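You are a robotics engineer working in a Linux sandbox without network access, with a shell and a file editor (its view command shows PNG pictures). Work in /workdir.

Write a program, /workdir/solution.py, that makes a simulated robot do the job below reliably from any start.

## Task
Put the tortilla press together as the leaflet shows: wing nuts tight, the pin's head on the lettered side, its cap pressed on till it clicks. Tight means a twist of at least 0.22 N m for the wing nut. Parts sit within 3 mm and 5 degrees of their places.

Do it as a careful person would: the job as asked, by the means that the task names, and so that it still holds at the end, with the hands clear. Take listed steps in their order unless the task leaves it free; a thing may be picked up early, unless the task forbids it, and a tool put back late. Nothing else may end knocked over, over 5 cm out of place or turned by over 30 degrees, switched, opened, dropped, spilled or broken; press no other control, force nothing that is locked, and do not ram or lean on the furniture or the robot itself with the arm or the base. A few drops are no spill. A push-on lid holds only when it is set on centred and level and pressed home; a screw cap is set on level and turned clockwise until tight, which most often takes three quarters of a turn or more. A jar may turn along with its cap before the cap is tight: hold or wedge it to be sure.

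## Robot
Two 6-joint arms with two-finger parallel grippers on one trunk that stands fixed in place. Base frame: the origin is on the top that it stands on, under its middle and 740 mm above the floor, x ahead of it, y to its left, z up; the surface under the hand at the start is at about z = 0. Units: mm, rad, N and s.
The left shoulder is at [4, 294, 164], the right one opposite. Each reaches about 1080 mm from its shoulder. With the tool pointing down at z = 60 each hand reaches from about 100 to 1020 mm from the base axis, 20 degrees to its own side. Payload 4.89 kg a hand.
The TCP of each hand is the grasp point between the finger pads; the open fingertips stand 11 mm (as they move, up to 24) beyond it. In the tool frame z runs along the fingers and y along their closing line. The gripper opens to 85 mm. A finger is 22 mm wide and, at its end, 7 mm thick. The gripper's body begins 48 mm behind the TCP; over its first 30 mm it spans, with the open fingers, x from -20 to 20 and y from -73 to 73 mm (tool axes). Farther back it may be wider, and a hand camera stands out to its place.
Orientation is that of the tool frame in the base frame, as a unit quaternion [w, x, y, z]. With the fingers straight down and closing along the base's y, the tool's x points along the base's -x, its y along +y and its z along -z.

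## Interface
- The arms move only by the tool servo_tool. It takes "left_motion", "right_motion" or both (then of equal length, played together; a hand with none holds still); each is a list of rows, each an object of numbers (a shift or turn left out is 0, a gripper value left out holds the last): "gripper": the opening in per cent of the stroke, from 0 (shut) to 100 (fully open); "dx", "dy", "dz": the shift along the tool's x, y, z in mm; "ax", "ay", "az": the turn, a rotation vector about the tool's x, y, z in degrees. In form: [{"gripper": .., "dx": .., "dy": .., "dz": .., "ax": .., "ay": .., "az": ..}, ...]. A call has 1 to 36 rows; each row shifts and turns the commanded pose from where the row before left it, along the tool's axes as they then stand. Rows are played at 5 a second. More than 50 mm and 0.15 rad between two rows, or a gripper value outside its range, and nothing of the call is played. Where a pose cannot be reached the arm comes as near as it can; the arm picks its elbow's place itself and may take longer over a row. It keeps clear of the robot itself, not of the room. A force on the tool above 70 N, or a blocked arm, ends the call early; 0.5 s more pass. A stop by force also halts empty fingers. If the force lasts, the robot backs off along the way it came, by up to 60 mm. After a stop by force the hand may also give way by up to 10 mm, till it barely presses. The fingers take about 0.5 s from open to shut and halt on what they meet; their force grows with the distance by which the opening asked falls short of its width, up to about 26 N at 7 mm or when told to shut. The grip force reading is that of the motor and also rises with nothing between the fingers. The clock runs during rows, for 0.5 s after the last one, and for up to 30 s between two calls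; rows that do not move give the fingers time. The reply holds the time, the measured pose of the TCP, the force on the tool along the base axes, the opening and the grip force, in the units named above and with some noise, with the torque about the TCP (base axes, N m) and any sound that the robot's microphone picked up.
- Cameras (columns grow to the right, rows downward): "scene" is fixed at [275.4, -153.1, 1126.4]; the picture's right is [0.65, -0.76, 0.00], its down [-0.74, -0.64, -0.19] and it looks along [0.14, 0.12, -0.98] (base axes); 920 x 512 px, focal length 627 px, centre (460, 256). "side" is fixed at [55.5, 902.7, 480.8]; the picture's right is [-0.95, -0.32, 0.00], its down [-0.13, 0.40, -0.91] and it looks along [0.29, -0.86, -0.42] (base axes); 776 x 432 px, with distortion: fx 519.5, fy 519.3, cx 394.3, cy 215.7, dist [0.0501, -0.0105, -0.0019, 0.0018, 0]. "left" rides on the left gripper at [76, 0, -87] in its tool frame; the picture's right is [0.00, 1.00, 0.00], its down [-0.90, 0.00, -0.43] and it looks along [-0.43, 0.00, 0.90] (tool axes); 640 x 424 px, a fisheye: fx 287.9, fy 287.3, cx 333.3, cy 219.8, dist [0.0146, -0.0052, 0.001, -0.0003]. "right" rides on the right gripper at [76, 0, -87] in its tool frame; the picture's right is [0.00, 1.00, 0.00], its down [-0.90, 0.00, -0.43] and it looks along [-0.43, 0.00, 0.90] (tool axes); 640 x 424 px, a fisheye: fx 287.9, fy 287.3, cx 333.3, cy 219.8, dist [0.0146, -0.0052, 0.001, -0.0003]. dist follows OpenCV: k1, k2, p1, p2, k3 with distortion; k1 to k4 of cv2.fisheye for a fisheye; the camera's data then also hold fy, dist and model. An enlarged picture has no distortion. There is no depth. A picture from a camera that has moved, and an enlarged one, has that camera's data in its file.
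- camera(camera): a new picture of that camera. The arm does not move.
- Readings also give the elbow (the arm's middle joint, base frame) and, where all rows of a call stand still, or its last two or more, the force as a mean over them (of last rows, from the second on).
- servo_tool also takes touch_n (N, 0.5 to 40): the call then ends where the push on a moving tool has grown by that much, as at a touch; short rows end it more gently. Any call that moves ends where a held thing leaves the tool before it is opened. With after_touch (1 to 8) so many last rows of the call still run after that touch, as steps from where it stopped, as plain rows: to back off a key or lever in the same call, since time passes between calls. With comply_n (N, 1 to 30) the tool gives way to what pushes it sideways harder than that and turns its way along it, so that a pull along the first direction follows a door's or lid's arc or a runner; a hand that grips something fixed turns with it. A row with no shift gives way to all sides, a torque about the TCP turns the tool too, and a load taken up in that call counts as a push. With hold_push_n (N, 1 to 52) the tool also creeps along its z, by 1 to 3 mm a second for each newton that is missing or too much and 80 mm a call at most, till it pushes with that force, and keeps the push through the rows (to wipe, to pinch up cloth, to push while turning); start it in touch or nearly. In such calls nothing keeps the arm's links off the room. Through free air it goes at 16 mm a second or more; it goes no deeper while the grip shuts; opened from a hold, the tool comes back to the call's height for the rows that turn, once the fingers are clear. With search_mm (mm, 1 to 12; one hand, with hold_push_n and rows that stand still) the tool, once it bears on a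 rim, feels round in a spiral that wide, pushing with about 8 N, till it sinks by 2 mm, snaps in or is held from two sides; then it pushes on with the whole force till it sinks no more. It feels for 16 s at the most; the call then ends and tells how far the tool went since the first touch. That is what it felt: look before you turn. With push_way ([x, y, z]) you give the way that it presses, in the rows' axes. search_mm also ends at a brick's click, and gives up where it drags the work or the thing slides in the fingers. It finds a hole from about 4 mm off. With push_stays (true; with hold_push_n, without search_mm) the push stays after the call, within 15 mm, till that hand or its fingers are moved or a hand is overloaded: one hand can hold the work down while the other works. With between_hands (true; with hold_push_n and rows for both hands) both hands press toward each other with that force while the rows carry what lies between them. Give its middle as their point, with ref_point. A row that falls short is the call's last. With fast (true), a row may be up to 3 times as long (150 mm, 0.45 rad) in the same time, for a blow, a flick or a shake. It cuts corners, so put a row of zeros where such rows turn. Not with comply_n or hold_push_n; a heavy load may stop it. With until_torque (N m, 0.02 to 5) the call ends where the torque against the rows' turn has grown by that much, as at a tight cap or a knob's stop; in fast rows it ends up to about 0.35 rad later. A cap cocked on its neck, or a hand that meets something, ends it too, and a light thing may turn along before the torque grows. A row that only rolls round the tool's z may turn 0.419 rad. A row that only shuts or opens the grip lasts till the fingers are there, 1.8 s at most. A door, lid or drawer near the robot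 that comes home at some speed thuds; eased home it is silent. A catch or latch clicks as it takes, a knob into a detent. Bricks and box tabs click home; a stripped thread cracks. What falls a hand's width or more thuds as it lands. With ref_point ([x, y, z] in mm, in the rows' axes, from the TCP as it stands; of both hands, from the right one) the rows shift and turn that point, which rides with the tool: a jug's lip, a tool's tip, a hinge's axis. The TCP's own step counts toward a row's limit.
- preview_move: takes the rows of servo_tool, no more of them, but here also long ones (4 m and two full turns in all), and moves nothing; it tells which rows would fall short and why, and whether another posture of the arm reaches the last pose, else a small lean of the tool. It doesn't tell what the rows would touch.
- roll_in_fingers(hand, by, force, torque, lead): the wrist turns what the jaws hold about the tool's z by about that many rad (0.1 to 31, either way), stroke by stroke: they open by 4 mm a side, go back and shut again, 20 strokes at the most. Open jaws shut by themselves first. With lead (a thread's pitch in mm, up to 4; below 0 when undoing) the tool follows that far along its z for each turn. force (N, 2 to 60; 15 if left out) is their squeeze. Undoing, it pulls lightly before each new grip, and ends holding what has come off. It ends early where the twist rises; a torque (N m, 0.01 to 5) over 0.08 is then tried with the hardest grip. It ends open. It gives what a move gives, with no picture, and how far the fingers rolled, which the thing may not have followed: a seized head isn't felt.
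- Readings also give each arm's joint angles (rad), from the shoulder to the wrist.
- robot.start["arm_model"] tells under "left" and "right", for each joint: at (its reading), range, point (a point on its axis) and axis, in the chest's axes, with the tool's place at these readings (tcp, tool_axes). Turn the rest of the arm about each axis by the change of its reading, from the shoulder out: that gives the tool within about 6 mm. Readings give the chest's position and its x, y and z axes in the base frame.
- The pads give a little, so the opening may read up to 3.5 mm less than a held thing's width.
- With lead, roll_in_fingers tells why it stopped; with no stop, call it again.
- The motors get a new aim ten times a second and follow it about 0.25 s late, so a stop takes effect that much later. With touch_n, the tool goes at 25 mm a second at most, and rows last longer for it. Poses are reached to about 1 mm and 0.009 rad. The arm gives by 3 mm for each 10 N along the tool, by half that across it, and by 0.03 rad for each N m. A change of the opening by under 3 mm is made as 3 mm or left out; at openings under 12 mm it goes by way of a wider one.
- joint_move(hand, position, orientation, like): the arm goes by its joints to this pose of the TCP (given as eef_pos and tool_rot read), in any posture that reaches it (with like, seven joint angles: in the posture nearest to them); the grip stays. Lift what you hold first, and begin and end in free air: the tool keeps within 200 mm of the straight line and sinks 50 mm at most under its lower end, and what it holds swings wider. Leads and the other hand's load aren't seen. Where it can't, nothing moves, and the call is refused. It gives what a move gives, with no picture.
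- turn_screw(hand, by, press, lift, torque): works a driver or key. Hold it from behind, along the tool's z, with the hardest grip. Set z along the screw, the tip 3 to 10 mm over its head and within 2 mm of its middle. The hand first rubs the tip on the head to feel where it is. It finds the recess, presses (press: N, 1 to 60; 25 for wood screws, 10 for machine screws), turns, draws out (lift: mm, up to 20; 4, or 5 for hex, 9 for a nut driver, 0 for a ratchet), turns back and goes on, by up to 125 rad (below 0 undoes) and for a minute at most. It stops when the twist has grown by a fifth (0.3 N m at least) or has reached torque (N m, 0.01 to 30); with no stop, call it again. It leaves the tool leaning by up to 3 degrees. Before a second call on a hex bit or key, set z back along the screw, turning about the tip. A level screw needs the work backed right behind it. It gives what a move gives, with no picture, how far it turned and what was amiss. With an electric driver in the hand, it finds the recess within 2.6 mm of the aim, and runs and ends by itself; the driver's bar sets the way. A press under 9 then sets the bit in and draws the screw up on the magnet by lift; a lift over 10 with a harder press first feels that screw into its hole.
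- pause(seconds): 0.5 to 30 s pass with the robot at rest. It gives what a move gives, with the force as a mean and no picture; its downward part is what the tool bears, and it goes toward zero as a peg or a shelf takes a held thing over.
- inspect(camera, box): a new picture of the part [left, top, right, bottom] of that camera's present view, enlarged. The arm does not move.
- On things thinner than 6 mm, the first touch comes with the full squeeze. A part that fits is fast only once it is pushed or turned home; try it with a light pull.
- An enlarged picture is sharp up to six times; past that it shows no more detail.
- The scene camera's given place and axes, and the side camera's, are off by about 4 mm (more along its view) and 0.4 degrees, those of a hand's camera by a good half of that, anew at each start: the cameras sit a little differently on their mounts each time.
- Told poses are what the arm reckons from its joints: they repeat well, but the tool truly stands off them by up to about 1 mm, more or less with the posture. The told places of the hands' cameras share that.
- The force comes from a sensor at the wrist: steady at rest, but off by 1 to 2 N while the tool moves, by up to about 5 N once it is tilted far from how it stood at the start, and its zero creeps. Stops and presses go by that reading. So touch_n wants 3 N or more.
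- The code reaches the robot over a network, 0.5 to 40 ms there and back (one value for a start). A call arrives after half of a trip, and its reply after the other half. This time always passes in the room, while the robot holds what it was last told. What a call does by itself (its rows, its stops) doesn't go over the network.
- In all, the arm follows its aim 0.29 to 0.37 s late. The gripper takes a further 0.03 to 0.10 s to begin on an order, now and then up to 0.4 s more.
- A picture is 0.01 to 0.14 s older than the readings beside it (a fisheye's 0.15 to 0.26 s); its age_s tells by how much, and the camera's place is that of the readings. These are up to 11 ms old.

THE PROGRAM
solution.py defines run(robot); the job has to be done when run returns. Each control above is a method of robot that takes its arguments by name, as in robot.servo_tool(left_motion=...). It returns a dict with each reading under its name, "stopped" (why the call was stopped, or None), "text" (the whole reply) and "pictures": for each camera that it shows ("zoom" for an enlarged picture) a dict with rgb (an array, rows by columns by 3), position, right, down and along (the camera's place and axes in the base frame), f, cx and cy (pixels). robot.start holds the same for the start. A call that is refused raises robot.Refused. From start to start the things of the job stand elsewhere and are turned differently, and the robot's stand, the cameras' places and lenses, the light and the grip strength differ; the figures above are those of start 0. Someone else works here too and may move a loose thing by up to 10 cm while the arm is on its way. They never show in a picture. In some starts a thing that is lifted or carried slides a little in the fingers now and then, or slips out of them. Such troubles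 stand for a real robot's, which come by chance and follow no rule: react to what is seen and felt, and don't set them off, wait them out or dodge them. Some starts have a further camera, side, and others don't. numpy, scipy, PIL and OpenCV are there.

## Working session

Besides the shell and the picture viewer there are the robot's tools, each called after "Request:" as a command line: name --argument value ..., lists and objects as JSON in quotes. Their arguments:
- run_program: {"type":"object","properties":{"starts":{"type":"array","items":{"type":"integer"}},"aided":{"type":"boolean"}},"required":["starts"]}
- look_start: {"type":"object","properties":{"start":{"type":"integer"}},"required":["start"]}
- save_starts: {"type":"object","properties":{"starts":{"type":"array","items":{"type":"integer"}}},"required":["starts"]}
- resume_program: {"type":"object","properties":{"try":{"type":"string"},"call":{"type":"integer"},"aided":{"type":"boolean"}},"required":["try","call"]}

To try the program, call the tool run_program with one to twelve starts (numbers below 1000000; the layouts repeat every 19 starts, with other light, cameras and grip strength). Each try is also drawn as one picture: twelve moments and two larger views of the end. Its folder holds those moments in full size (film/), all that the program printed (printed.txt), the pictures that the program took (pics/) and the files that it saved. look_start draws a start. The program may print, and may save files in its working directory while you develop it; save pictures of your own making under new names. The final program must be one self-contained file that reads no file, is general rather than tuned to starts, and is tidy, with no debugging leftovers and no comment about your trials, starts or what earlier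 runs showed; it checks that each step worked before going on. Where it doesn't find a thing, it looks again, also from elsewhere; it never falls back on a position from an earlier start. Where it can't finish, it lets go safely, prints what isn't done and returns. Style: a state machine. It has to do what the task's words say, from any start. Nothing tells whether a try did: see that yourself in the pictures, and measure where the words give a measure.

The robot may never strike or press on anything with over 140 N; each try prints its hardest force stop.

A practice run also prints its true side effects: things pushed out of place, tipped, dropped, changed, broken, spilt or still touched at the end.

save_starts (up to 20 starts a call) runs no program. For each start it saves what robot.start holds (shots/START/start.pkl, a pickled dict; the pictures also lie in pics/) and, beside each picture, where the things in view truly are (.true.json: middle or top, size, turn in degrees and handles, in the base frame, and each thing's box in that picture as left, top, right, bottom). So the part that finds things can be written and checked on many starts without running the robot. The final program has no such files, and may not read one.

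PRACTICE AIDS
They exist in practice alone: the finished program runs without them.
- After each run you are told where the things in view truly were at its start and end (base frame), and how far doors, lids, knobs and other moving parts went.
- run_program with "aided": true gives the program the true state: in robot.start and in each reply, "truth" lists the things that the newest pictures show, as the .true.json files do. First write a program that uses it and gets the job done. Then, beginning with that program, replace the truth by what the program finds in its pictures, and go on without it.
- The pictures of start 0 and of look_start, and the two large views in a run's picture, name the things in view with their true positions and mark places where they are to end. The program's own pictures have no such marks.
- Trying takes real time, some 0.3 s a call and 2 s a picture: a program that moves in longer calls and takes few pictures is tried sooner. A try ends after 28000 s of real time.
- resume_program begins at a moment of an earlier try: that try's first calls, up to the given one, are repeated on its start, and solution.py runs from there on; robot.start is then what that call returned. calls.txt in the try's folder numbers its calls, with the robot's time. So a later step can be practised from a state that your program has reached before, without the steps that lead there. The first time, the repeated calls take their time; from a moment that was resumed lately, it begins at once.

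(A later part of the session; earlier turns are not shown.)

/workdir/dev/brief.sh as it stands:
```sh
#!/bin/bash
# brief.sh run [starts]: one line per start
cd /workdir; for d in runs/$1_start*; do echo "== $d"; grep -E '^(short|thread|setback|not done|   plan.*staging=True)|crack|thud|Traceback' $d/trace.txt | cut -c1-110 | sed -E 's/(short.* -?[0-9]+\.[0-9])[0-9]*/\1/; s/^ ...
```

```bash
cd /workdir; dev/brief.sh 019; grep -A42 'inspect.*washer on the plain' runs/019_start10/trace.txt | cut -c1-260 | sed 's/cpu=.*mem=[0-9]*//' | head -48
```

```text
== runs/019_start1
0.3|-0.2|-0.6|0.8|1.9|6.4|T1.72,-8.11|6.1|T2.75,-7.82|-0.3|1.1|2.0
== runs/019_start10
setback: a close look does not show the plate|1.3|Pright w52 g5.6 take 1.3/1deg/o66 put 0.7/0deg|Pleft w52 g3.2 take 3.2/59deg/o66 put 1.5/30deg|0.6|-0.3|setback: the fingers did not close washer|setback: the fingers did not close washer|setback: a close look does not show the washer|setback: neither hand has a sight of the washer|setback: the fingers did not close washer|setback: a close look does not show the washer|not done: the washer plain|not done: the washer lettered|not done: the wing nut plain|not done: the wing nut lettered|not done: the lever|not done: the lever pin|not done: the pin cap
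== runs/019_start15
0.6|Pright w52 g3.2 take 3.5/32deg/o66 put 1.3/30deg|0.3|0.7|1.2|1.8|Pright w36 g2.2 take 2.5/31deg/o50 put 1.3/30deg|5.7|T2.82,-5.7|5.7|T2.57,-6.23|-0.4|-0.4|setback: a close look does not show the cap|setback: the cap slipped out of the fingers|1.6
== runs/019_start16
0.4|Pright w52 g6.8 take 3.9/30deg/o66 put 1.4/30deg|Pright w52 g3.8 take 2.2/45deg/o66 put 2.5/45deg|-0.2|0.5|2.2|1.0|5.5|T2.45,-8.12|Pright w14 g1.3 take 2.3/15deg/o28 put 1.5/15deg|5.5|T2.79,-7.91|0.5|-0.0|setback: the cap is no longer where it was seen|setback: the cap was not found|2.0
== runs/019_start17
0.1|-0.6|0.5|2.7|2.6|5.8|T1.26,-7.47|6.1|T3.46,-8.11|setback: the left arm fell short|setback: the left arm fell short|setback: the left arm fell short|setback: the left arm fell short|setback: the left arm fell short|setback: the left arm fell short|setback: the left arm fell short|setback: the left arm fell short|not done: the lever|not done: the lever pin|not done: the pin cap
== runs/019_start3
-0.3|-0.1|-0.5|1.3|1.2|Pright w36 g1.6 take 1.7/15deg/o50 put 0.8/15deg|5.2|T3.53,-3.75|Pright w36 g3.1 take 2.0/0deg/o50 put 0.7/0deg|4.8|T3.7,-7.11|0.0|0.0|1.5
== runs/019_start7
-0.0|Pright w52 g6.2 take 1.3/15deg/o66 put 0.8/15deg|Pleft w52 g3.8 take 2.0/44deg/o66 put 2.5/45deg|0.5|-0.4|2.6|2.8|Pright w14 g0.6 take 2.1/35deg/o28 put 2.2/15deg|6.0|T2.96,-5.95|Pright w14 g1.3 take 2.1/15deg/o28 put 1.5/15deg|5.1|T3.54,-3.61|-0.8|-0.0|2.3
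== runs/019_start9
3.2|2.6|2.7|setback: the top plate does not go in|4.8|5.2|4.9|setback: the top plate does not go in|4.0|4.4|3.8|setback: the top plate does not go in|-0.1|Pright w52 g4.4 take 1.3/30deg/o66 put 2.6/45deg|1.8|-0.7|2.2|0.6|Pright w22 g2.4 take 2.8/15deg/o36 put 0.9/20deg|Pright w36 g9.3 take 2.8/7deg/o50 put 2.2/6deg|setback: no way to take the nut|6.0|T3.56,-7.42|Pright w36 g6.9 take 5.5/56deg/o50 put 1.8/40deg|5.2|T3.24,-4.61|0.1|0.2|-0.2|0.7
inspect call 208 t=376  washer on the plain side
   examine washer q=0.95 moved [-1.2  0.7  0.1 -0.3 -2.5 42.8] pics [210, 212] 
   examine washer q=0.95 moved [-1.   0.5 -0.1 -2.1 -5.3 -1.5] pics [214, 216] 
   examine nut q=0.83 moved [ 0.9  1.2  0.6  3.7 -0.2  2.4] pics [218, 220] 
make_plan call 220 t=388  
   plan right staging=False w20 g0.0 take 0.8/2deg/o34 put 1.7/0deg
sight_place call 221 t=393  
   locate_base base q=0.86 moved [-0.1  0.2 -0.6 -0.  -0.  -0. ] pics [223, 225] 
pick call 225 t=399  
   confirm washer q=0.95 moved [-0.1  0.1  0.  -0.1 -0.   0.2] pics [228] 
setback: the fingers did not close on the washer
recover call 234 t=416  
survey call 236 t=419  
    base [364, 64, 56]; plate board [381, 382, 11]; leaflet [621, 56, 137]; lever [270, 383, 12]; fittings board [382, -221, 11]; cap [239, -118, 8]; nut [462, -365, 10]; pin [394, -286, 21]; nut [369, -151, 19]; washer [402, -233, 15]; washer [400, -180, 23]
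choose call 247 t=435  
inspect call 247 t=435  washer on the plain side
   examine washer q=0.95 moved [-1.3  0.8 -0.7 -4.  -8.3  4. ] pics [250, 252] 
   examine pin q=0.78 moved [ 1.3 -0.4 -1.5  2.8 -0.7 -4.7] pics [254, 256] 
make_plan call 256 t=451  
   plan right staging=False w20 g0.7 take 3.5/27deg/o34 put 1.1/0deg
sight_place call 257 t=456  
   locate_base base q=0.80 moved [ 0.2 -0.   0.3  0.   0.  -0.1] pics [259, 261] 
pick call 261 t=464  
   confirm washer q=0.96 moved [-0.2 -0.1  0.1 -0.   0.5  0.9] pics [264] 
   [268] row 18 (right hand): the force on the tool changed by as mu 
setback: the fingers did not close on the washer
recover call 270 t=482  
survey call 272 t=487  
    base [365, 64, 56]; plate board [381, 382, 11]; leaflet [621, 56, 137]; lever [270, 383, 12]; fittings board [381, -221, 11]; cap [239, -118, 8]; nut [462, -365, 10]; pin [393, -285, 21]; nut [369, -151, 19]; washer [399, -231, 15]; washer [400, -179, 23]
choose call 283 t=502  
inspect call 283 t=502  washer on the plain side
   examine washer q=0.29 moved [ 0.4  7.2 -7.2 34.4 -5.  -2.5] pics [285, 287] 
setback: a close look does not show the washer
recover call 287 t=509  
survey call 287 t=509  
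    base [365, 64, 56]; plate board [381, 382, 11]; leaflet [621, 56, 137]; lever [270, 383, 12]; fittings board [381, -221, 11]; cap [239, -118, 8]; nut [462, -365, 10]; pin [393, -285, 21]; nut [369, -151, 19]; washer [399, -231, 15]; washer [283, -16, 35]
choose call 298 t=525  
inspect call 298 t=525  washer on the plain side
setback: neither hand has a sight of the washer
recover call 299 t=532  
survey call 299 t=532  
    base [365, 64, 56]; plate board [381, 382, 11]; leaflet [621, 56, 137]; lever [270, 383, 12]; fittings board [381, -221, 11]; cap [239, -118, 8]; nut [462, -365, 10]; pin [393, -285, 21]; nut [369, -151, 19]; washer [399, -231, 15]; washer [274, 245, 11]
choose call 309 t=545  
inspect call 309 t=545  washer on the plain side
   examine washer q=0.95 moved [-1.5  0.4 -0.1 -5.4 -0.1 44.1] pics [312, 314] 
   examine pin q=0.76 moved [ 1.   0.5 -0.6  0.3  0.  -1. ] pics [316, 318] 
make_plan call 318 t=560  
   plan right staging=False w20 g0.8 take 4.5/27deg/o34 put 1.1/0deg
```

```bash
cd /workdir; wc -l src/*.py; ls runs | tail -20; ls dev
```

```text
   217 src/a_geom.py
   151 src/b_shapes.py
   224 src/c_vision.py
    87 src/d_kin.py
    81 src/e_room.py
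   256 src/f_arm.py
    61 src/g_eyes.py
   278 src/h_find.py
   212 src/i_grip.py
    99 src/j_places.py
   258 src/k_skills.py
   378 src/l_job.py
  2302 total
017_start12
017_start2
017_start4
017_start5
017_start6
017_start8
018_start11
018_start12
018_start2
018_start4
018_start5
018_start8
019_start1
019_start10
019_start15
019_start16
019_start17
019_start3
019_start7
019_start9
brief.sh
build.sh
calls.py
e1.py
e2.py
ex1.py
ex2.py
ex_base.py
fake.py
harness.py
lib.py
m1.py
m2.py
m3.py
m4.py
m5.py
m6.py
m7.py
meas.py
mk.py
mont.py
near.py
par.pkl
par.sh
par2.pkl
show.py
sub.py
t1.py
t10.py
t11.py
t12.py
t13.py
t14.py
t15.py
t16.py
t17.py
t18.py
t19.py
t2.py
t20.py
t21.py
t22.py
t23.py
t3.py
t4.py
t5.py
t6.py
t7.py
t8.py
t9.py
truth.py
x1.py
x2.py
x3.py
```

```bash
cd /workdir; cat src/l_job.py
```

```text
# ---------------------------------------------------------------- the job

PARKED = {"left": upright((346, 420, 450)), "right": upright((346, -380, 450))}
STATIONS = {"right": (-200, 0, -380), "left": (220, 420)}
STATION_SHIFTS = ((0, 0, 0), (50, 75, 0), (-40, -70, -30))
FIXTURES = ("base", "leaflet", *BOARDS)
LARGE = ("base", "plate", *BOARDS, "leaflet", "lever")
LARGE_SUPPORT = 0.35
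PLACE_MM, PLACE_DEGREES = 2.8, 4.8
MOST_SETBACKS, MOST_MISSES, MOST_STAGINGS = 6, 3, 5


class Job:
    """The state machine. Each state is a method that returns the next one, or None at the end."""

    def __init__(self, robot):
        self.robot, self.room = robot, Room()
        self.arms = [Arm(robot, name, self.room) for name in PARKED]
        self.arms[0].partner, self.arms[1].partner = self.arms[::-1]
        self.places = press_places()
        self.place = self.thing = self.plan = self.twin = None
        self.sights, self.ruled_out, self.spurned = [], [], []
        self.ready = self.staging = False
        self.surveys = self.setbacks = self.misses = self.stagings = 0

    def run(self):
        state = self.get_ready
        while state:
            try:
                state = state()
            except (Trouble, self.robot.Refused) as trouble:
                print(f"setback: {trouble}")
                self.setbacks += 1
                if self.plan and not isinstance(trouble, Mishap):
                    self.spurned.append((self.plan.arm, self.plan.grip))
                state = (self.recover if self.setbacks <= MOST_SETBACKS
                         else self.give_up if self.setbacks == MOST_SETBACKS + 1 else self.report)

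    # What the states share

    @property
    def base(self):
        return self.room.first("base")

    @property
    def way(self):
        return self.base.pose[:3, :3] @ self.place.way

    @property
    def placed(self):
        return [place.thing for place in self.places if place.thing]

    def goal(self, back):
        """The tool pose that has the load so far back from its place, along its way in."""
        return moved(self.base.pose @ self.place.pose @ self.twin @ inverse(self.plan.arm.hold), -back * self.way)

    def move_base(self, pose):
        change = pose @ inverse(self.base.pose)
        for thing in self.placed + [self.base]:
            thing.pose = change @ thing.pose

    def park(self, arm):
        if gap(arm.pose, PARKED[arm.name])[0] > 10:
            arm.travel(PARKED[arm.name])

    def use(self, arm):
        self.park(arm.partner)
        return arm

    def arm_near(self, thing):
        for arm in sorted(self.arms, key=lambda arm: np.linalg.norm(arm.linkage.foot[:2] - thing.middle[:2])):
            if any(True for _ in viewpoints(self.use(arm), thing.middle, 160, Z, 0, arm.joints, thing)):
                return arm
        raise Trouble(f"neither hand has a sight of the {thing.kind}")

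    def holds(self, thing):
        """The pairs of an arm and a grip for the thing, less those that have led to trouble."""
        return [hold for hold in product(self.arms, GRIPS[thing.kind]) if hold not in self.spurned]

    def neighbours(self, thing, distance):
        return [other for other in self.room.things if other.kind in WANTED and other not in (thing, *self.placed)
                and thing.shape.distance(carry(inverse(thing.pose), [other.middle]), other.shape.radius) < distance]

    def take_sights(self, arm, near):
        """Look at the landmark of the place from two sides."""
        self.sights = []
        for point in carry(self.base.pose, self.place.sights):
            if abs(self.way[2]) > 0.5:
                self.sights += look_twice(arm, point, 90, near)
            else:
                self.sights += [look(arm, point, 90, Z - slope * self.way, near=near) for slope in (0.15, 1.0)]

    def relocate_base(self, views):
        pose = locate_base(self.base, self.place, views)
        if pose is None:
            raise Trouble("the base is not where it was seen")
        self.move_base(pose)

    def goals(self, place):
        return [self.base.pose @ place.pose @ twin for twin in place.twins]

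    def suit_hold(self, arm):
        """Where the load has slid in the fingers, choose anew how the hand stands at the place."""
        plan, kind = self.plan, self.thing.kind
        distance, degrees = gap(inverse(plan.put.part) @ plan.put.tool @ arm.hold, frame())
        if distance > 1.5 or degrees > 2.5:
            grip = Grip(inverse(arm.hold), plan.grip.point, plan.grip.width, 0.0)
            worth_retaking = kind == "washer" and degrees > 6 and self.setbacks < 2
            stance = fit_for_placing(kind, grip) and not worth_retaking and best_stance(
                arm, grip, self.goals(self.place), rate_placing(self.place, self.room, self.thing), 60)
            if not stance:
                raise Mishap(f"the {kind} has slid too far in the fingers")
            plan.put, self.twin = stance, inverse(self.base.pose @ self.place.pose) @ stance.part

    def count_miss(self):
        self.misses += 1
        if self.misses >= MOST_MISSES:
            raise Trouble(f"the {self.place.name} does not go in")

    def sits_right(self, pose):
        distance, degrees = misplacement(self.place, self.base, pose)
        print("verify", self.place.name, round(distance, 1), round(degrees, 1), untwist(inverse(self.base.pose @ self.place.pose) @ pose)[:3])
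        return distance < PLACE_MM and degrees < PLACE_DEGREES

    # Finding the things

    def get_ready(self):
        left, right = self.arms
        self.room.things[:] = [Thing("unseen", frame())]
        reach = beads(np.vstack([left.body(), right.body()]))
        self.park(left)
        right.travel(upright((346, STATIONS["right"][0], 450)))
        for arm in self.arms:
            calibrate(arm)
        picture = self.robot.camera(camera="right")["pictures"]["right"]
        # Where the table shows no edge, a wall may stand just beyond the room that the arms took up.
        self.room.right = -(table_edge(picture, right.eye(), -Y, np.arange(200, 660, 8.0)[:, None] * X)
                            or np.max(reach[:, 3] - reach[:, 1]) + 60)
        self.room.front = (table_edge(picture, right.eye(), X, np.arange(-560, -240, 6.0)[:, None] * Y)
                           or np.max(reach[:, 3] + reach[:, 0]) + 30)
        self.ready = True
        return self.survey

    def survey(self):
        room, views = self.room, []
        for arm in self.arms[::-1]:
            self.use(arm).open()
            for y in STATIONS[arm.name]:
                station = moved(upright((346, y, 450)), STATION_SHIFTS[self.surveys % len(STATION_SHIFTS)])
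                arm.travel(station if arm.reaches(station) is not None else upright((346, y, 450)))
                views.append(arm.picture((203, 0, 463, 258)))
        self.surveys += 1
        small = [thing for thing in room.things if thing.kind in WANTED and thing not in self.placed + [self.thing]]
        room.things[:] = [thing for thing in room.things if thing in self.placed or thing.kind in LARGE]
        for kind in LARGE:
            known = room.first(kind)
            if known in self.placed or (known and allowed(kind, known.middle, self.ruled_out)
                                        and still_there(known, views, LARGE_SUPPORT)):
                continue
            room.things[:] = [thing for thing in room.things if thing is not known]
            share, pose = find_leaflet(views, room) if kind == "leaflet" else find_flat(kind, views, room, self.ruled_out)
            if known and kind in FIXTURES:
                room.things.append(known)
                if share > LARGE_SUPPORT and kind == "base":
                    self.move_base(pose)
                elif share > LARGE_SUPPORT:
                    known.pose = pose
            elif share > LARGE_SUPPORT:
                room.things.append(Thing(kind, pose))
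        show_room(views, room)
        room.things += [Thing(thing.kind, thing.pose) for thing in small
                        if still_there(thing, views, 0.75 * SURE[thing.kind])]
        find_small(views, room, self.ruled_out)
        if self.surveys < len(STATION_SHIFTS) and not all(map(room.first, FIXTURES)):
            return self.survey
        return self.choose

    # Bringing a part to the press

    def choose(self):
        self.plan = None
        self.place = next((place for place in self.places if not place.thing), None)
        if self.place is None:
            return self.finish
        loose = [thing for thing in self.room.all(self.place.kind) if thing not in self.placed]
        if not loose or not self.base:
            self.ruled_out.clear()
            raise Trouble(f"the {self.place.kind if self.base else 'base'} was not found")
        self.thing = loose[self.setbacks // 2 % len(loose)]
        return self.inspect

    def inspect(self):
        thing = self.thing
        self.ruled_out.append((thing.kind, thing.middle))
        arm = self.arm_near(thing)
        arm.open()
        if examine(arm, thing) < SURE[thing.kind]:
            raise Trouble(f"a close look does not show the {thing.kind}")
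        self.ruled_out.pop()
        for other in self.neighbours(thing, 25) if thing.kind in WANTED else []:
            if not other.examined:
                examine(arm, other)
        return self.make_plan

    def make_plan(self):
        """Plan the part's way to its place; failing that, to a handier spot, or a neighbour's out of the way."""
        for arm in self.arms:
            self.park(arm)
        thing, place = self.thing, self.place
        self.plan = plan_move(thing, [hold for hold in self.holds(thing) if fit_for_placing(thing.kind, hold[1])],
                              lies_of(thing), rate_taking, self.goals(place), rate_placing(place, self.room, thing))
        self.staging = self.plan is None
        if not self.staging:
            return self.sight_place
        self.stagings += 1
        for other in [thing] + self.neighbours(thing, 40) if self.stagings <= MOST_STAGINGS else []:
            self.plan = plan_rest(self.arms, self.holds(other), other)
            if self.plan:
                self.thing = other
                return self.pick
        self.spurned.clear()
        raise Trouble(f"no way to take the {thing.kind}")

    def sight_place(self):
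        arm = self.plan.arm
        self.twin = inverse(self.base.pose @ self.place.pose) @ self.plan.put.part
        arm.open()
        self.take_sights(arm, arm.linkage.solve(self.plan.put.tool))
        self.relocate_base(self.sights)
        return self.pick

    def pick(self):
        take(self.plan.arm, self.thing, self.plan.grip, self.plan.take)
        if self.staging:
            return self.stage
        self.misses = 0
        self.suit_hold(self.plan.arm)
        return self.align

    def stage(self):
        set_down(self.plan.arm, self.plan.put)
        self.spurned.clear()
        return self.choose

    def align(self):
        arm, place = self.plan.arm, self.place
        arm.travel(self.goal(place.entry + place.hover))
        measure_hold(arm, self.plan.grip)
        self.suit_hold(arm)
        if gap(arm.pose, self.goal(place.entry + place.hover))[1] > 6:
            self.count_miss()
            return self.align
        views = [arm.zoom(point, 50) for point in carry(self.base.pose, place.sights)]
        self.relocate_base(self.sights + views)
        return self.back_pin if place.kind == "cap" else self.insert

    def back_pin(self):
        arm = self.plan.arm
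        tool = backing(arm.partner, self.room.first("pin"), [self.goal(-5), arm.pose])[1]
        if tool is None:
            raise Trouble("the other hand has no room to back the pin")
        arm.partner.shut()
        arm.partner.travel(moved(tool, 12 * self.way))
        arm.partner.tare()
        if abs(lower(arm.partner, tool, -self.way, 3.5, 8)) > 7:
            raise Trouble("the other hand did not meet the pin's head")
        return self.insert

    def insert(self):
        arm, place = self.plan.arm, self.place
        arm.settle(self.goal(place.entry + 3), carry(arm.hold, place.key), self.way)
        arm.tare()
        short = lower(arm, self.goal(0), self.way, 4 if place.kind in ("washer", "nut", "cap") else 7, 1.5)
        print("short", short)
        if short > place.slack and place.kind not in ("plate", "lever", "cap"):
            short = feel_round(arm, self.goal(0), self.way)
            print("short after search", short)
        if short > place.slack:
            return self.back_out
        return {"nut": self.screw, "cap": self.press}.get(place.kind, self.let_go)

    def back_out(self):
        arm, place = self.plan.arm, self.place
        arm.glide(moved(arm.pose, self.way * shortfall(arm, self.goal(place.entry + place.hover), self.way)), 5)
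        if place.kind == "cap":
            arm.partner.glide(moved(arm.partner.pose, 12 * self.way), 4)
        self.count_miss()
        if self.thing.kind in WANTED:
            self.take_sights(self.use(arm), arm.joints)
            self.relocate_base(self.sights)
        return self.align

    def screw(self):
        arm, seat = self.plan.arm, (self.base.pose @ self.place.pose)[:3, 3]
        if not start_thread(arm):
            return self.back_out
        tight = screw_down(arm, seat)
        self.thing.pose = frame(seat) @ turn(Z, heading(arm.pose[:3, 0]))
        release(arm, STROKE_OPENING)
        return self.tick_off if tight else self.finish

    def press(self):
        arm = self.plan.arm
        if not press_together(arm, self.goal(0), self.way):
            return self.back_out
        arm.partner.glide(moved(arm.partner.pose, 12 * self.way), 4)
        return self.let_go

    def let_go(self):
        release(self.plan.arm, self.plan.put.opening)
        self.thing.pose = self.base.pose @ self.place.pose @ self.twin
        return self.verify

    def verify(self):
        arm, place, thing = self.use(self.plan.arm), self.place, self.thing
        arm.open()
        self.take_sights(arm, arm.joints)
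        pose = locate_base(self.base, place, self.sights)
        if pose is not None:
            self.move_base(pose)
        thing.pose = self.base.pose @ place.pose @ self.twin
        share, pose = best_fit(thing, [thing.pose], self.sights, (3, 3, 0), (3, 3, 0.7, 1, 1, 5))
        print("   share", round(share, 2))
        if share > SURE[thing.kind] - 0.1 and self.sits_right(pose):
            thing.pose = pose
            return self.tick_off
        if examine(arm, thing) < SURE[thing.kind]:
            raise Trouble(f"the {place.name} is not at its place")
        if self.sits_right(thing.pose):
            return self.tick_off
        self.setbacks += 1
        return self.make_plan if self.setbacks < MOST_SETBACKS and place.kind not in ("pin", "cap") else self.finish

    def tick_off(self):
        self.place.thing = self.thing
        self.setbacks = self.stagings = 0
        self.ruled_out, self.spurned = [], []
        return self.choose

    # Ending a step that went wrong, and the job

    def recover(self):
        """Put back what a hand holds, and draw both hands away."""
        for arm in self.arms:
            if arm.load:
                set_down(arm, self.plan.take)
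            elif arm.reaches(arm.pose) is None:
                release(arm)
        if self.setbacks >= MOST_SETBACKS:
            return self.finish
        return self.survey if self.ready else self.get_ready

    def give_up(self):
        """Set down what a hand holds right where it is."""
        for arm in self.arms:
            if arm.load:
                lowest = carry(arm.load.pose, arm.load.shape.corners)[:, 2].min()
                lower(arm, moved(arm.pose, -lowest * Z), -Z, 3.5, 2.0)
                release(arm)
        return self.finish

    def finish(self):
        self.setbacks = max(self.setbacks, MOST_SETBACKS)
        for arm in self.arms:
            self.park(arm)
        return self.report

    def report(self):
        for place in self.places:
            if not place.thing:
                print(f"not done: the {place.name}")
        return None


def run(robot):
    Job(robot).run()
```

```bash
cd /workdir; cat src/a_geom.py src/b_shapes.py
```

```text
from functools import cached_property, lru_cache
from itertools import islice, product

import cv2
import numpy as np
from scipy.sparse.csgraph import dijkstra
from scipy.spatial.transform import Rotation

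# ---------------------------------------------------------------- geometry

X, Y, Z = np.eye(3)


def unit(v):
    v = np.asarray(v, float)
    return v / np.maximum(np.linalg.norm(v, axis=-1, keepdims=True), 1e-12)


def frame(position=(0, 0, 0), rotation=np.eye(3)):
    pose = np.eye(4)
    pose[:3, :3], pose[:3, 3] = rotation, position
    return pose


def shift(x=0.0, y=0.0, z=0.0):
    return frame((x, y, z))


def turn(axis, degrees):
    return frame(rotation=Rotation.from_rotvec(unit(axis) * np.radians(degrees)).as_matrix())


def twist(step):
    """The pose of a shift (mm) and a rotation vector (rad)."""
    return frame(step[:3], Rotation.from_rotvec(step[3:]).as_matrix())


def untwist(pose):
    return np.r_[pose[:3, 3], Rotation.from_matrix(pose[:3, :3]).as_rotvec()]


def inverse(pose):
    return np.linalg.inv(pose)


def carry(pose, points):
    return np.asarray(points, float) @ pose[:3, :3].T + pose[:3, 3]


def moved(pose, offset):
    return frame(pose[:3, 3] + offset, pose[:3, :3])


def angle(a, b):
    return float(np.degrees(np.arccos(np.clip(unit(a) @ unit(b), -1, 1))))


def gap(a, b):
    """Distance (mm) and angle (degrees) between two poses."""
    step = untwist(inverse(a) @ b)
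    return float(np.linalg.norm(step[:3])), float(np.degrees(np.linalg.norm(step[3:])))


def heading(direction):
    return float(np.degrees(np.arctan2(direction[1], direction[0])))


def spins(axis, step):
    return [turn(axis, degrees) for degrees in range(0, 360, step)]


class Solid:
    """A convex body skinned over a stack of polygons."""

    def __init__(self, rings):
        rings = np.asarray(rings, float)
        self.corners = rings.reshape(-1, 3)
        self.centre = self.corners.mean(0)
        self.radius = np.linalg.norm(self.corners - self.centre, axis=1).max()
        after = np.roll(rings, -1, 1)
        side = unit(np.cross(after[1:] - rings[:-1], rings[1:] - after[:-1]))
        side *= np.sign(np.sum(side * (rings[1:] - self.centre), -1, keepdims=True))
        lid = unit(np.cross(rings[0] - rings[0].mean(0), after[0] - rings[0].mean(0)).sum(0))
        lid *= np.sign(lid @ (rings[-1].mean(0) - rings[0].mean(0)))
        lids = np.broadcast_to(lid, side[:1].shape)
        faces = np.concatenate([-lids, side, lids])
        parts = zip((rings, after, faces[:-1], faces[1:]),
                    (rings[:-1], rings[1:], np.roll(side, 1, 1), side))
        self.edges = np.stack([np.concatenate(pair).reshape(-1, 3) for pair in parts], 1)
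        self.normals = np.vstack([side.reshape(-1, 3), -lid, lid])
        self.levels = (self.corners @ self.normals.T).max(0)

    def depth(self, points):
        """Roughly how far the points lie outside of the body; below zero inside."""
        return (points @ self.normals.T - self.levels).max(-1)

    def hides(self, points, eye, margin):
        """Which points the body, grown by the margin, hides from the eye."""
        hidden = np.zeros(len(points), bool)
        rays = points - eye
        near = np.linalg.norm(np.cross(self.centre - eye, unit(rays)), axis=1) < self.radius + margin + 1
        speed = rays[near] @ self.normals.T
        reach = (self.levels + margin - self.normals @ eye) / np.where(np.abs(speed) < 1e-9, 1e-9, speed)
        enter = np.where(speed <= -1e-9, reach, 0).max(1)
        leave = np.where(speed > -1e-9, reach, 1).min(1)
        hidden[near] = enter < np.minimum(leave, 1)
        return hidden


def lift_outline(outline, axis, level):
    return np.insert(np.asarray(outline, float), axis, level, axis=1)


def prism(outline, axis, low, high):
    return Solid([lift_outline(outline, axis, level) for level in (low, high)])


def box(x, y, z):
    return prism([(x[0], y[0]), (x[1], y[0]), (x[1], y[1]), (x[0], y[1])], 2, *z)


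def circle(radius, centre=(0, 0), sides=24):
    turns = np.arange(sides) * 2 * np.pi / sides
    return np.column_stack([np.cos(turns), np.sin(turns)]) * radius + centre


def lathe(profile, axis=2, centre=(0, 0)):
    return Solid([lift_outline(circle(radius, centre), axis, level) for radius, level in profile])


def rim(radius, axis, level, facing, centre=(0, 0)):
    """The edges of a round hole in a face."""
    ring = lift_outline(circle(radius, centre), axis, level)
    normal = np.tile(np.eye(3)[axis] * facing, (len(ring), 1))
    return np.stack([ring, np.roll(ring, -1, 0), normal, normal], 1)


def slab(x, y, z, radius):
    """A box with rounded edges."""
    quarter = np.radians([0, 22.5, 45, 67.5, 90])
    hubs = [(x[1] - radius, y[1] - radius), (x[0] + radius, y[1] - radius),
            (x[0] + radius, y[0] + radius), (x[1] - radius, y[0] + radius)]

    def ring(bulge, level):
        return [(a + bulge * np.cos(t + k * np.pi / 2), b + bulge * np.sin(t + k * np.pi / 2), level)
                for k, (a, b) in enumerate(hubs) for t in quarter]

    profile = [(radius * np.sin(t), radius * (1 - np.cos(t))) for t in np.radians([11, 34, 56, 79])]
    return Solid([ring(bulge, z[0] + rise) for bulge, rise in profile]
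                 + [ring(bulge, z[1] - rise) for bulge, rise in profile[::-1]])


def arc(centre, radius, first, last, count):
    turns = np.radians(np.linspace(first, last, count))
    return list(np.column_stack([np.cos(turns), np.sin(turns)]) * radius + centre)


class Shape:
    """A rigid thing made of convex solids, with points spread along its edges."""

    def __init__(self, solids, holes=(), spacing=1.0):
        self.solids = solids
        edges = np.concatenate([solid.edges for solid in solids] + list(holes))
        spans = edges[:, 1] - edges[:, 0]
        lengths = np.linalg.norm(spans, axis=1)
        counts = np.maximum(1, np.round(lengths / spacing)).astype(int)
        index = np.repeat(np.arange(len(edges)), counts)
        share = np.concatenate([(np.arange(count) + 0.5) / count for count in counts])
        points = edges[index, 0] + spans[index] * share[:, None]
        one, two = edges[index, 2], edges[index, 3]
        bend = np.sum(one * two, 1)
        crease = bend < np.cos(np.radians(28))
        seam = np.zeros(len(points), bool)
        for a, b in ((one, two), (two, one)):
            seam |= (self.depth(points + 0.3 * a - 0.1 * b) < 0) & (self.depth(points + 0.3 * a + 0.1 * b) >= 0)
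        keep = ~(crease & seam) & (self.depth(points) > -0.2)
        self.points, self.one, self.two = points[keep], one[keep], two[keep]
        self.tangents = unit(spans)[index][keep]
        self.weights = (lengths / counts)[index][keep]
        self.crease = (crease | (bend > 1 - 1e-9))[keep]
        self.corners = np.vstack([solid.corners for solid in solids])
        self.centre = (self.corners.min(0) + self.corners.max(0)) / 2
        self.half = np.ptp(self.corners, axis=0) / 2
        self.radius = np.linalg.norm(self.corners - self.centre, axis=1).max()
        _, first = np.unique(np.round(self.points / (3 * spacing)), axis=0, return_index=True)
        self.skin = self.points[first]

    def depth(self, points):
        return np.min([solid.depth(points) for solid in self.solids], 0)

    def distance(self, points, radii=0.0):
        """The least gap to balls round these points; exact only where it is small."""
        gaps = (np.abs(points - self.centre) - self.half).max(1) - radii
        near = gaps < 16
        if near.any():
            gaps[near] = np.maximum(gaps[near], self.depth(points[near]) - np.broadcast_to(radii, gaps.shape)[near])
        return float(gaps.min())

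    @cached_property
    def balls(self):
        """A few balls that cover the edges: rows of a middle and a radius."""
        cells = np.unique(np.round((self.skin - self.centre) / 28), axis=0, return_inverse=True)[1].ravel()
        groups = [self.skin[cells == cell] for cell in range(cells.max() + 1)]
        return np.array([np.append(group.mean(0), np.linalg.norm(group - group.mean(0), axis=1).max())
                         for group in groups])

    def outline(self, eye):
        """Indices of the edge points that can be seen from the eye."""
        rays = eye - self.points
        one, two = np.sum(rays * self.one, 1) > 0, np.sum(rays * self.two, 1) > 0
        index = np.flatnonzero((one != two) | (self.crease & one))
        return index[~self.hides(self.points[index], eye, -0.15)]

    def hides(self, points, eye, margin):
        if not (np.linalg.norm(np.cross(self.centre - eye, unit(points - eye)), axis=1) < self.radius + 2).any():
            return np.zeros(len(points), bool)
        return np.any([solid.hides(points, eye, margin) for solid in self.solids], 0)


# ---------------------------------------------------------------- the parts (mm)

SIDES = (1, -1)
BASE_TOP = 24.0
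STUD_X, STUD_Y, STUD_TOP = 134.0, 56.0, 60.0
AXLE_X = 110.0
PIVOT_X, PIVOT_Z = -128.0, 92.0
POST_HALF = 31.0
BAR_X = -104.5
BLOCK_HOLE = 13.0
BLOCK_TOP = BASE_TOP + 24.0
PIN_HEAD, PIN_LENGTH = 16.0, 91.0
CAP_HEIGHT = 16.5
BOARD_TOP = 10.0


def span(side, near, far):
    return sorted((side * near, side * far))


def stud_solid(side):
    return lathe([(3, BASE_TOP), (3, STUD_TOP - 1.2), (2, STUD_TOP)], 2, (STUD_X, side * STUD_Y))


def base_shape(whole=True):
    """Origin under the middle, x toward the studs, the lettering on the -y side; or its forked post alone."""
    cheek = [(-148, BASE_TOP), (-110, BASE_TOP), (-110, 104), (-118, 112), (-140, 112), (-148, 104)]
    post = [box((-148, -110), (-13, 13), (BASE_TOP, 80)), box((-148, -140.5), (-13, 13), (80, 92))]
    post += [prism(cheek, 1, *span(side, 13, POST_HALF)) for side in SIDES]
    holes = [rim(4.7, 1, side * level, side * facing, (PIVOT_X, PIVOT_Z))
             for side in SIDES for level, facing in ((POST_HALF, 1), (13, -1))]
    if not whole:
        return Shape(post, holes)
    return Shape([slab((-150, 150), (-95, 95), (0, BASE_TOP), 2.7), *post, *map(stud_solid, SIDES)], holes, 2.0)


def plate_shape():
    """Origin under the middle of the axle, x from the bar toward the axle."""
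    return Shape([slab((-210, -25), (-90, 90), (0, 18), 2.0),
                  box((BAR_X - 12, BAR_X + 12), (-70, 70), (18, 56)),
                  prism([(-28, 0)] + arc((0, 9), 9, -90, 90, 11) + [(-28, 18)], 1, -40, 40),
                  lathe([(4, -66), (4, 66)], 1, (0, 9))], spacing=2.0)


def block_shape():
    """Origin in the middle, x toward the hole, the notch below."""
    return Shape([box((-26, 26), (-12, 12), (1.5, 11.8)), box((-26, -15.75), (-12, 12), (-11.8, 1.5)),
                  box((-6.25, 26), (-12, 12), (-11.8, 1.5))],
                 [rim(3.7, 2, side * 11.8, side, (BLOCK_HOLE, 0)) for side in SIDES])


def washer_shape():
    return Shape([lathe([(10, -1), (10, 1)])], [rim(3.5, 2, side, side) for side in SIDES], 0.7)


def nut_shape():
    """Origin under the hub, the wings along x."""
    wing = np.array([(5.6, 1.2), (12, 3.1), (18, 11.3), (18, 17.3), (15.1, 20), (10.4, 19.3), (5.5, 8.8)])
    return Shape([lathe([(7, 0), (7, 8.4), (6.45, 9)])] + [prism(wing * (side, 1), 1, -1.8, 1.8) for side in SIDES],
                 [rim(3.8, 2, 9, 1), rim(3.8, 2, 0, -1)], 0.7)


def lever_shape():
    """Origin in the hole, x toward the handle."""
    return Shape([prism([(250, -12), (250, 12)] + arc((0, 0), 12, 90, 270, 13), 1, -11, 11)],
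                 [rim(4.6, 1, side * 11, side) for side in SIDES], 1.5)


def pin_shape():
    """Origin on the head's outer face, z toward the tip."""
    return Shape([lathe([(8, 0), (11, 3), (11, PIN_HEAD - 2), (9.2, PIN_HEAD)]),
                  lathe([(4, PIN_HEAD), (4, PIN_LENGTH - 2.8), (2.2, PIN_LENGTH)])], spacing=0.8)


def cap_shape():
    """Origin in the mouth, z toward the closed end."""
    return Shape([lathe([(10, 0), (10, CAP_HEIGHT - 3), (7, CAP_HEIGHT)])], [rim(5.5, 2, 0, -1)], 0.7)


def fittings_board_shape():
    """The board with two ridges for the washers and two cradles for the pin."""
    solids = [slab((-110, 110), (-120, 120), (0, BOARD_TOP), 1.5)]
    solids += [box((x - 4, x + 4), (0, 40), (BOARD_TOP, 18)) for x in (-60, 0)]
    for y in (-6, 29):
        solids += [box((50, 80), (y - 4, y + 4), (BOARD_TOP, 17))]
        solids += [box(np.add(65, span(side, 4.6, 9.8)), (y - 4, y + 4), (17, 22)) for side in SIDES]
    return Shape(solids, spacing=2.0)


SHAPES = {
    "base": base_shape(), "plate": plate_shape(), "block": block_shape(), "washer": washer_shape(),
    "nut": nut_shape(), "lever": lever_shape(), "pin": pin_shape(), "cap": cap_shape(),
    "fittings board": fittings_board_shape(),
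    "plate board": Shape([slab((-145, 145), (-140, 140), (0, BOARD_TOP), 1.5)], spacing=3.0),
    "leaflet": Shape([prism([(0, 0), (193, 0), (193, 265)], 1, -210, 210)], spacing=4.0),
    "unseen": Shape([box((300, 900), (-800, 800), (0, 220))], spacing=50.0),
}
POST = base_shape(whole=False)
STUDS = {side: Shape([stud_solid(side)], spacing=0.5) for side in SIDES}
FLATS = {"base": BASE_TOP, "plate": 18.0, "fittings board": BOARD_TOP, "plate board": BOARD_TOP}


# ---------------------------------------------------------------- the gripper, in the tool frame

STROKE = 85.0
CAMERA_MOUNT = frame((76, 0, -87), np.array([[0, 1, 0], [-0.9025, 0, -0.4307], [-0.4307, 0, 0.9025]]).T)


def fingertip(width):
    """How far the fingertips stand beyond the TCP at this opening."""
    return float(np.sqrt(57.15 ** 2 - (width / 2 - 5.6) ** 2)) - 32.7


def finger_pads(width):
    half, tip = width / 2, fingertip(width)
    pad = [(-11, tip - 37.4), (11, tip - 37.4)] + arc((6, tip - 5), 5, 0, 90, 5) + arc((-6, tip - 5), 5, 90, 180, 5)
    return [prism(pad, 1, *span(side, half + 0.15, half + 6.8)) for side in SIDES]


def finger_links(width):
    half, tip = width / 2, fingertip(width)
    wide = 65 + 0.2 * half
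    link = np.array([(half, tip - 38), (half + 26, tip - 40), (half + 33, tip - 46), (wide, -60 - 0.6 * half),
                     (wide, -75 - 0.5 * half), (38, -100), (0, -100), (0, -48)])
    return ([box((-7.5, 7.5), span(side, half + 6.8, half + 14), (tip - 40, tip - 6.5)) for side in SIDES]
            + [prism(link * (side, 1), 0, -18, 18) for side in SIDES])


HOUSING = Shape([lathe([(38, -142), (38, -100)]), box((36, 101), (-20, 20), (-120, -83)),
                 box((-56, -30), (-18, 18), (-122, -84))], spacing=3.0)


@lru_cache(maxsize=None)
def jaws(width):
    """The fingers at a whole number of mm, and points all over the hand."""
    fingers = Shape(finger_pads(width) + finger_links(width), spacing=3.0)
    tips = Shape(finger_pads(width), spacing=0.7).skin
    return fingers, np.vstack([tips[tips[:, 2] > fingertip(width) - 16], fingers.points, HOUSING.skin])


@lru_cache(maxsize=None)
def hand_balls(width):
    """Balls that cover the hand: rows of a middle and a radius."""
    half, tip = width / 2, fingertip(width)
    balls = [(0, 0, -121, 44), (0, 0, -72, 30), (54, 0, -101, 31), (84, 0, -101, 32), (-43, 0, -103, 29)]
    for side in SIDES:
        balls += [(0, side * (half + 5), tip - 8, 13.5), (0, side * (half + 6), tip - 27, 16),
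                  (0, side * (half + 17), tip - 52, 26), (0, side * (40 + 0.3 * half), -66 - 0.55 * half, 32)]
    return np.array(balls, float)
```

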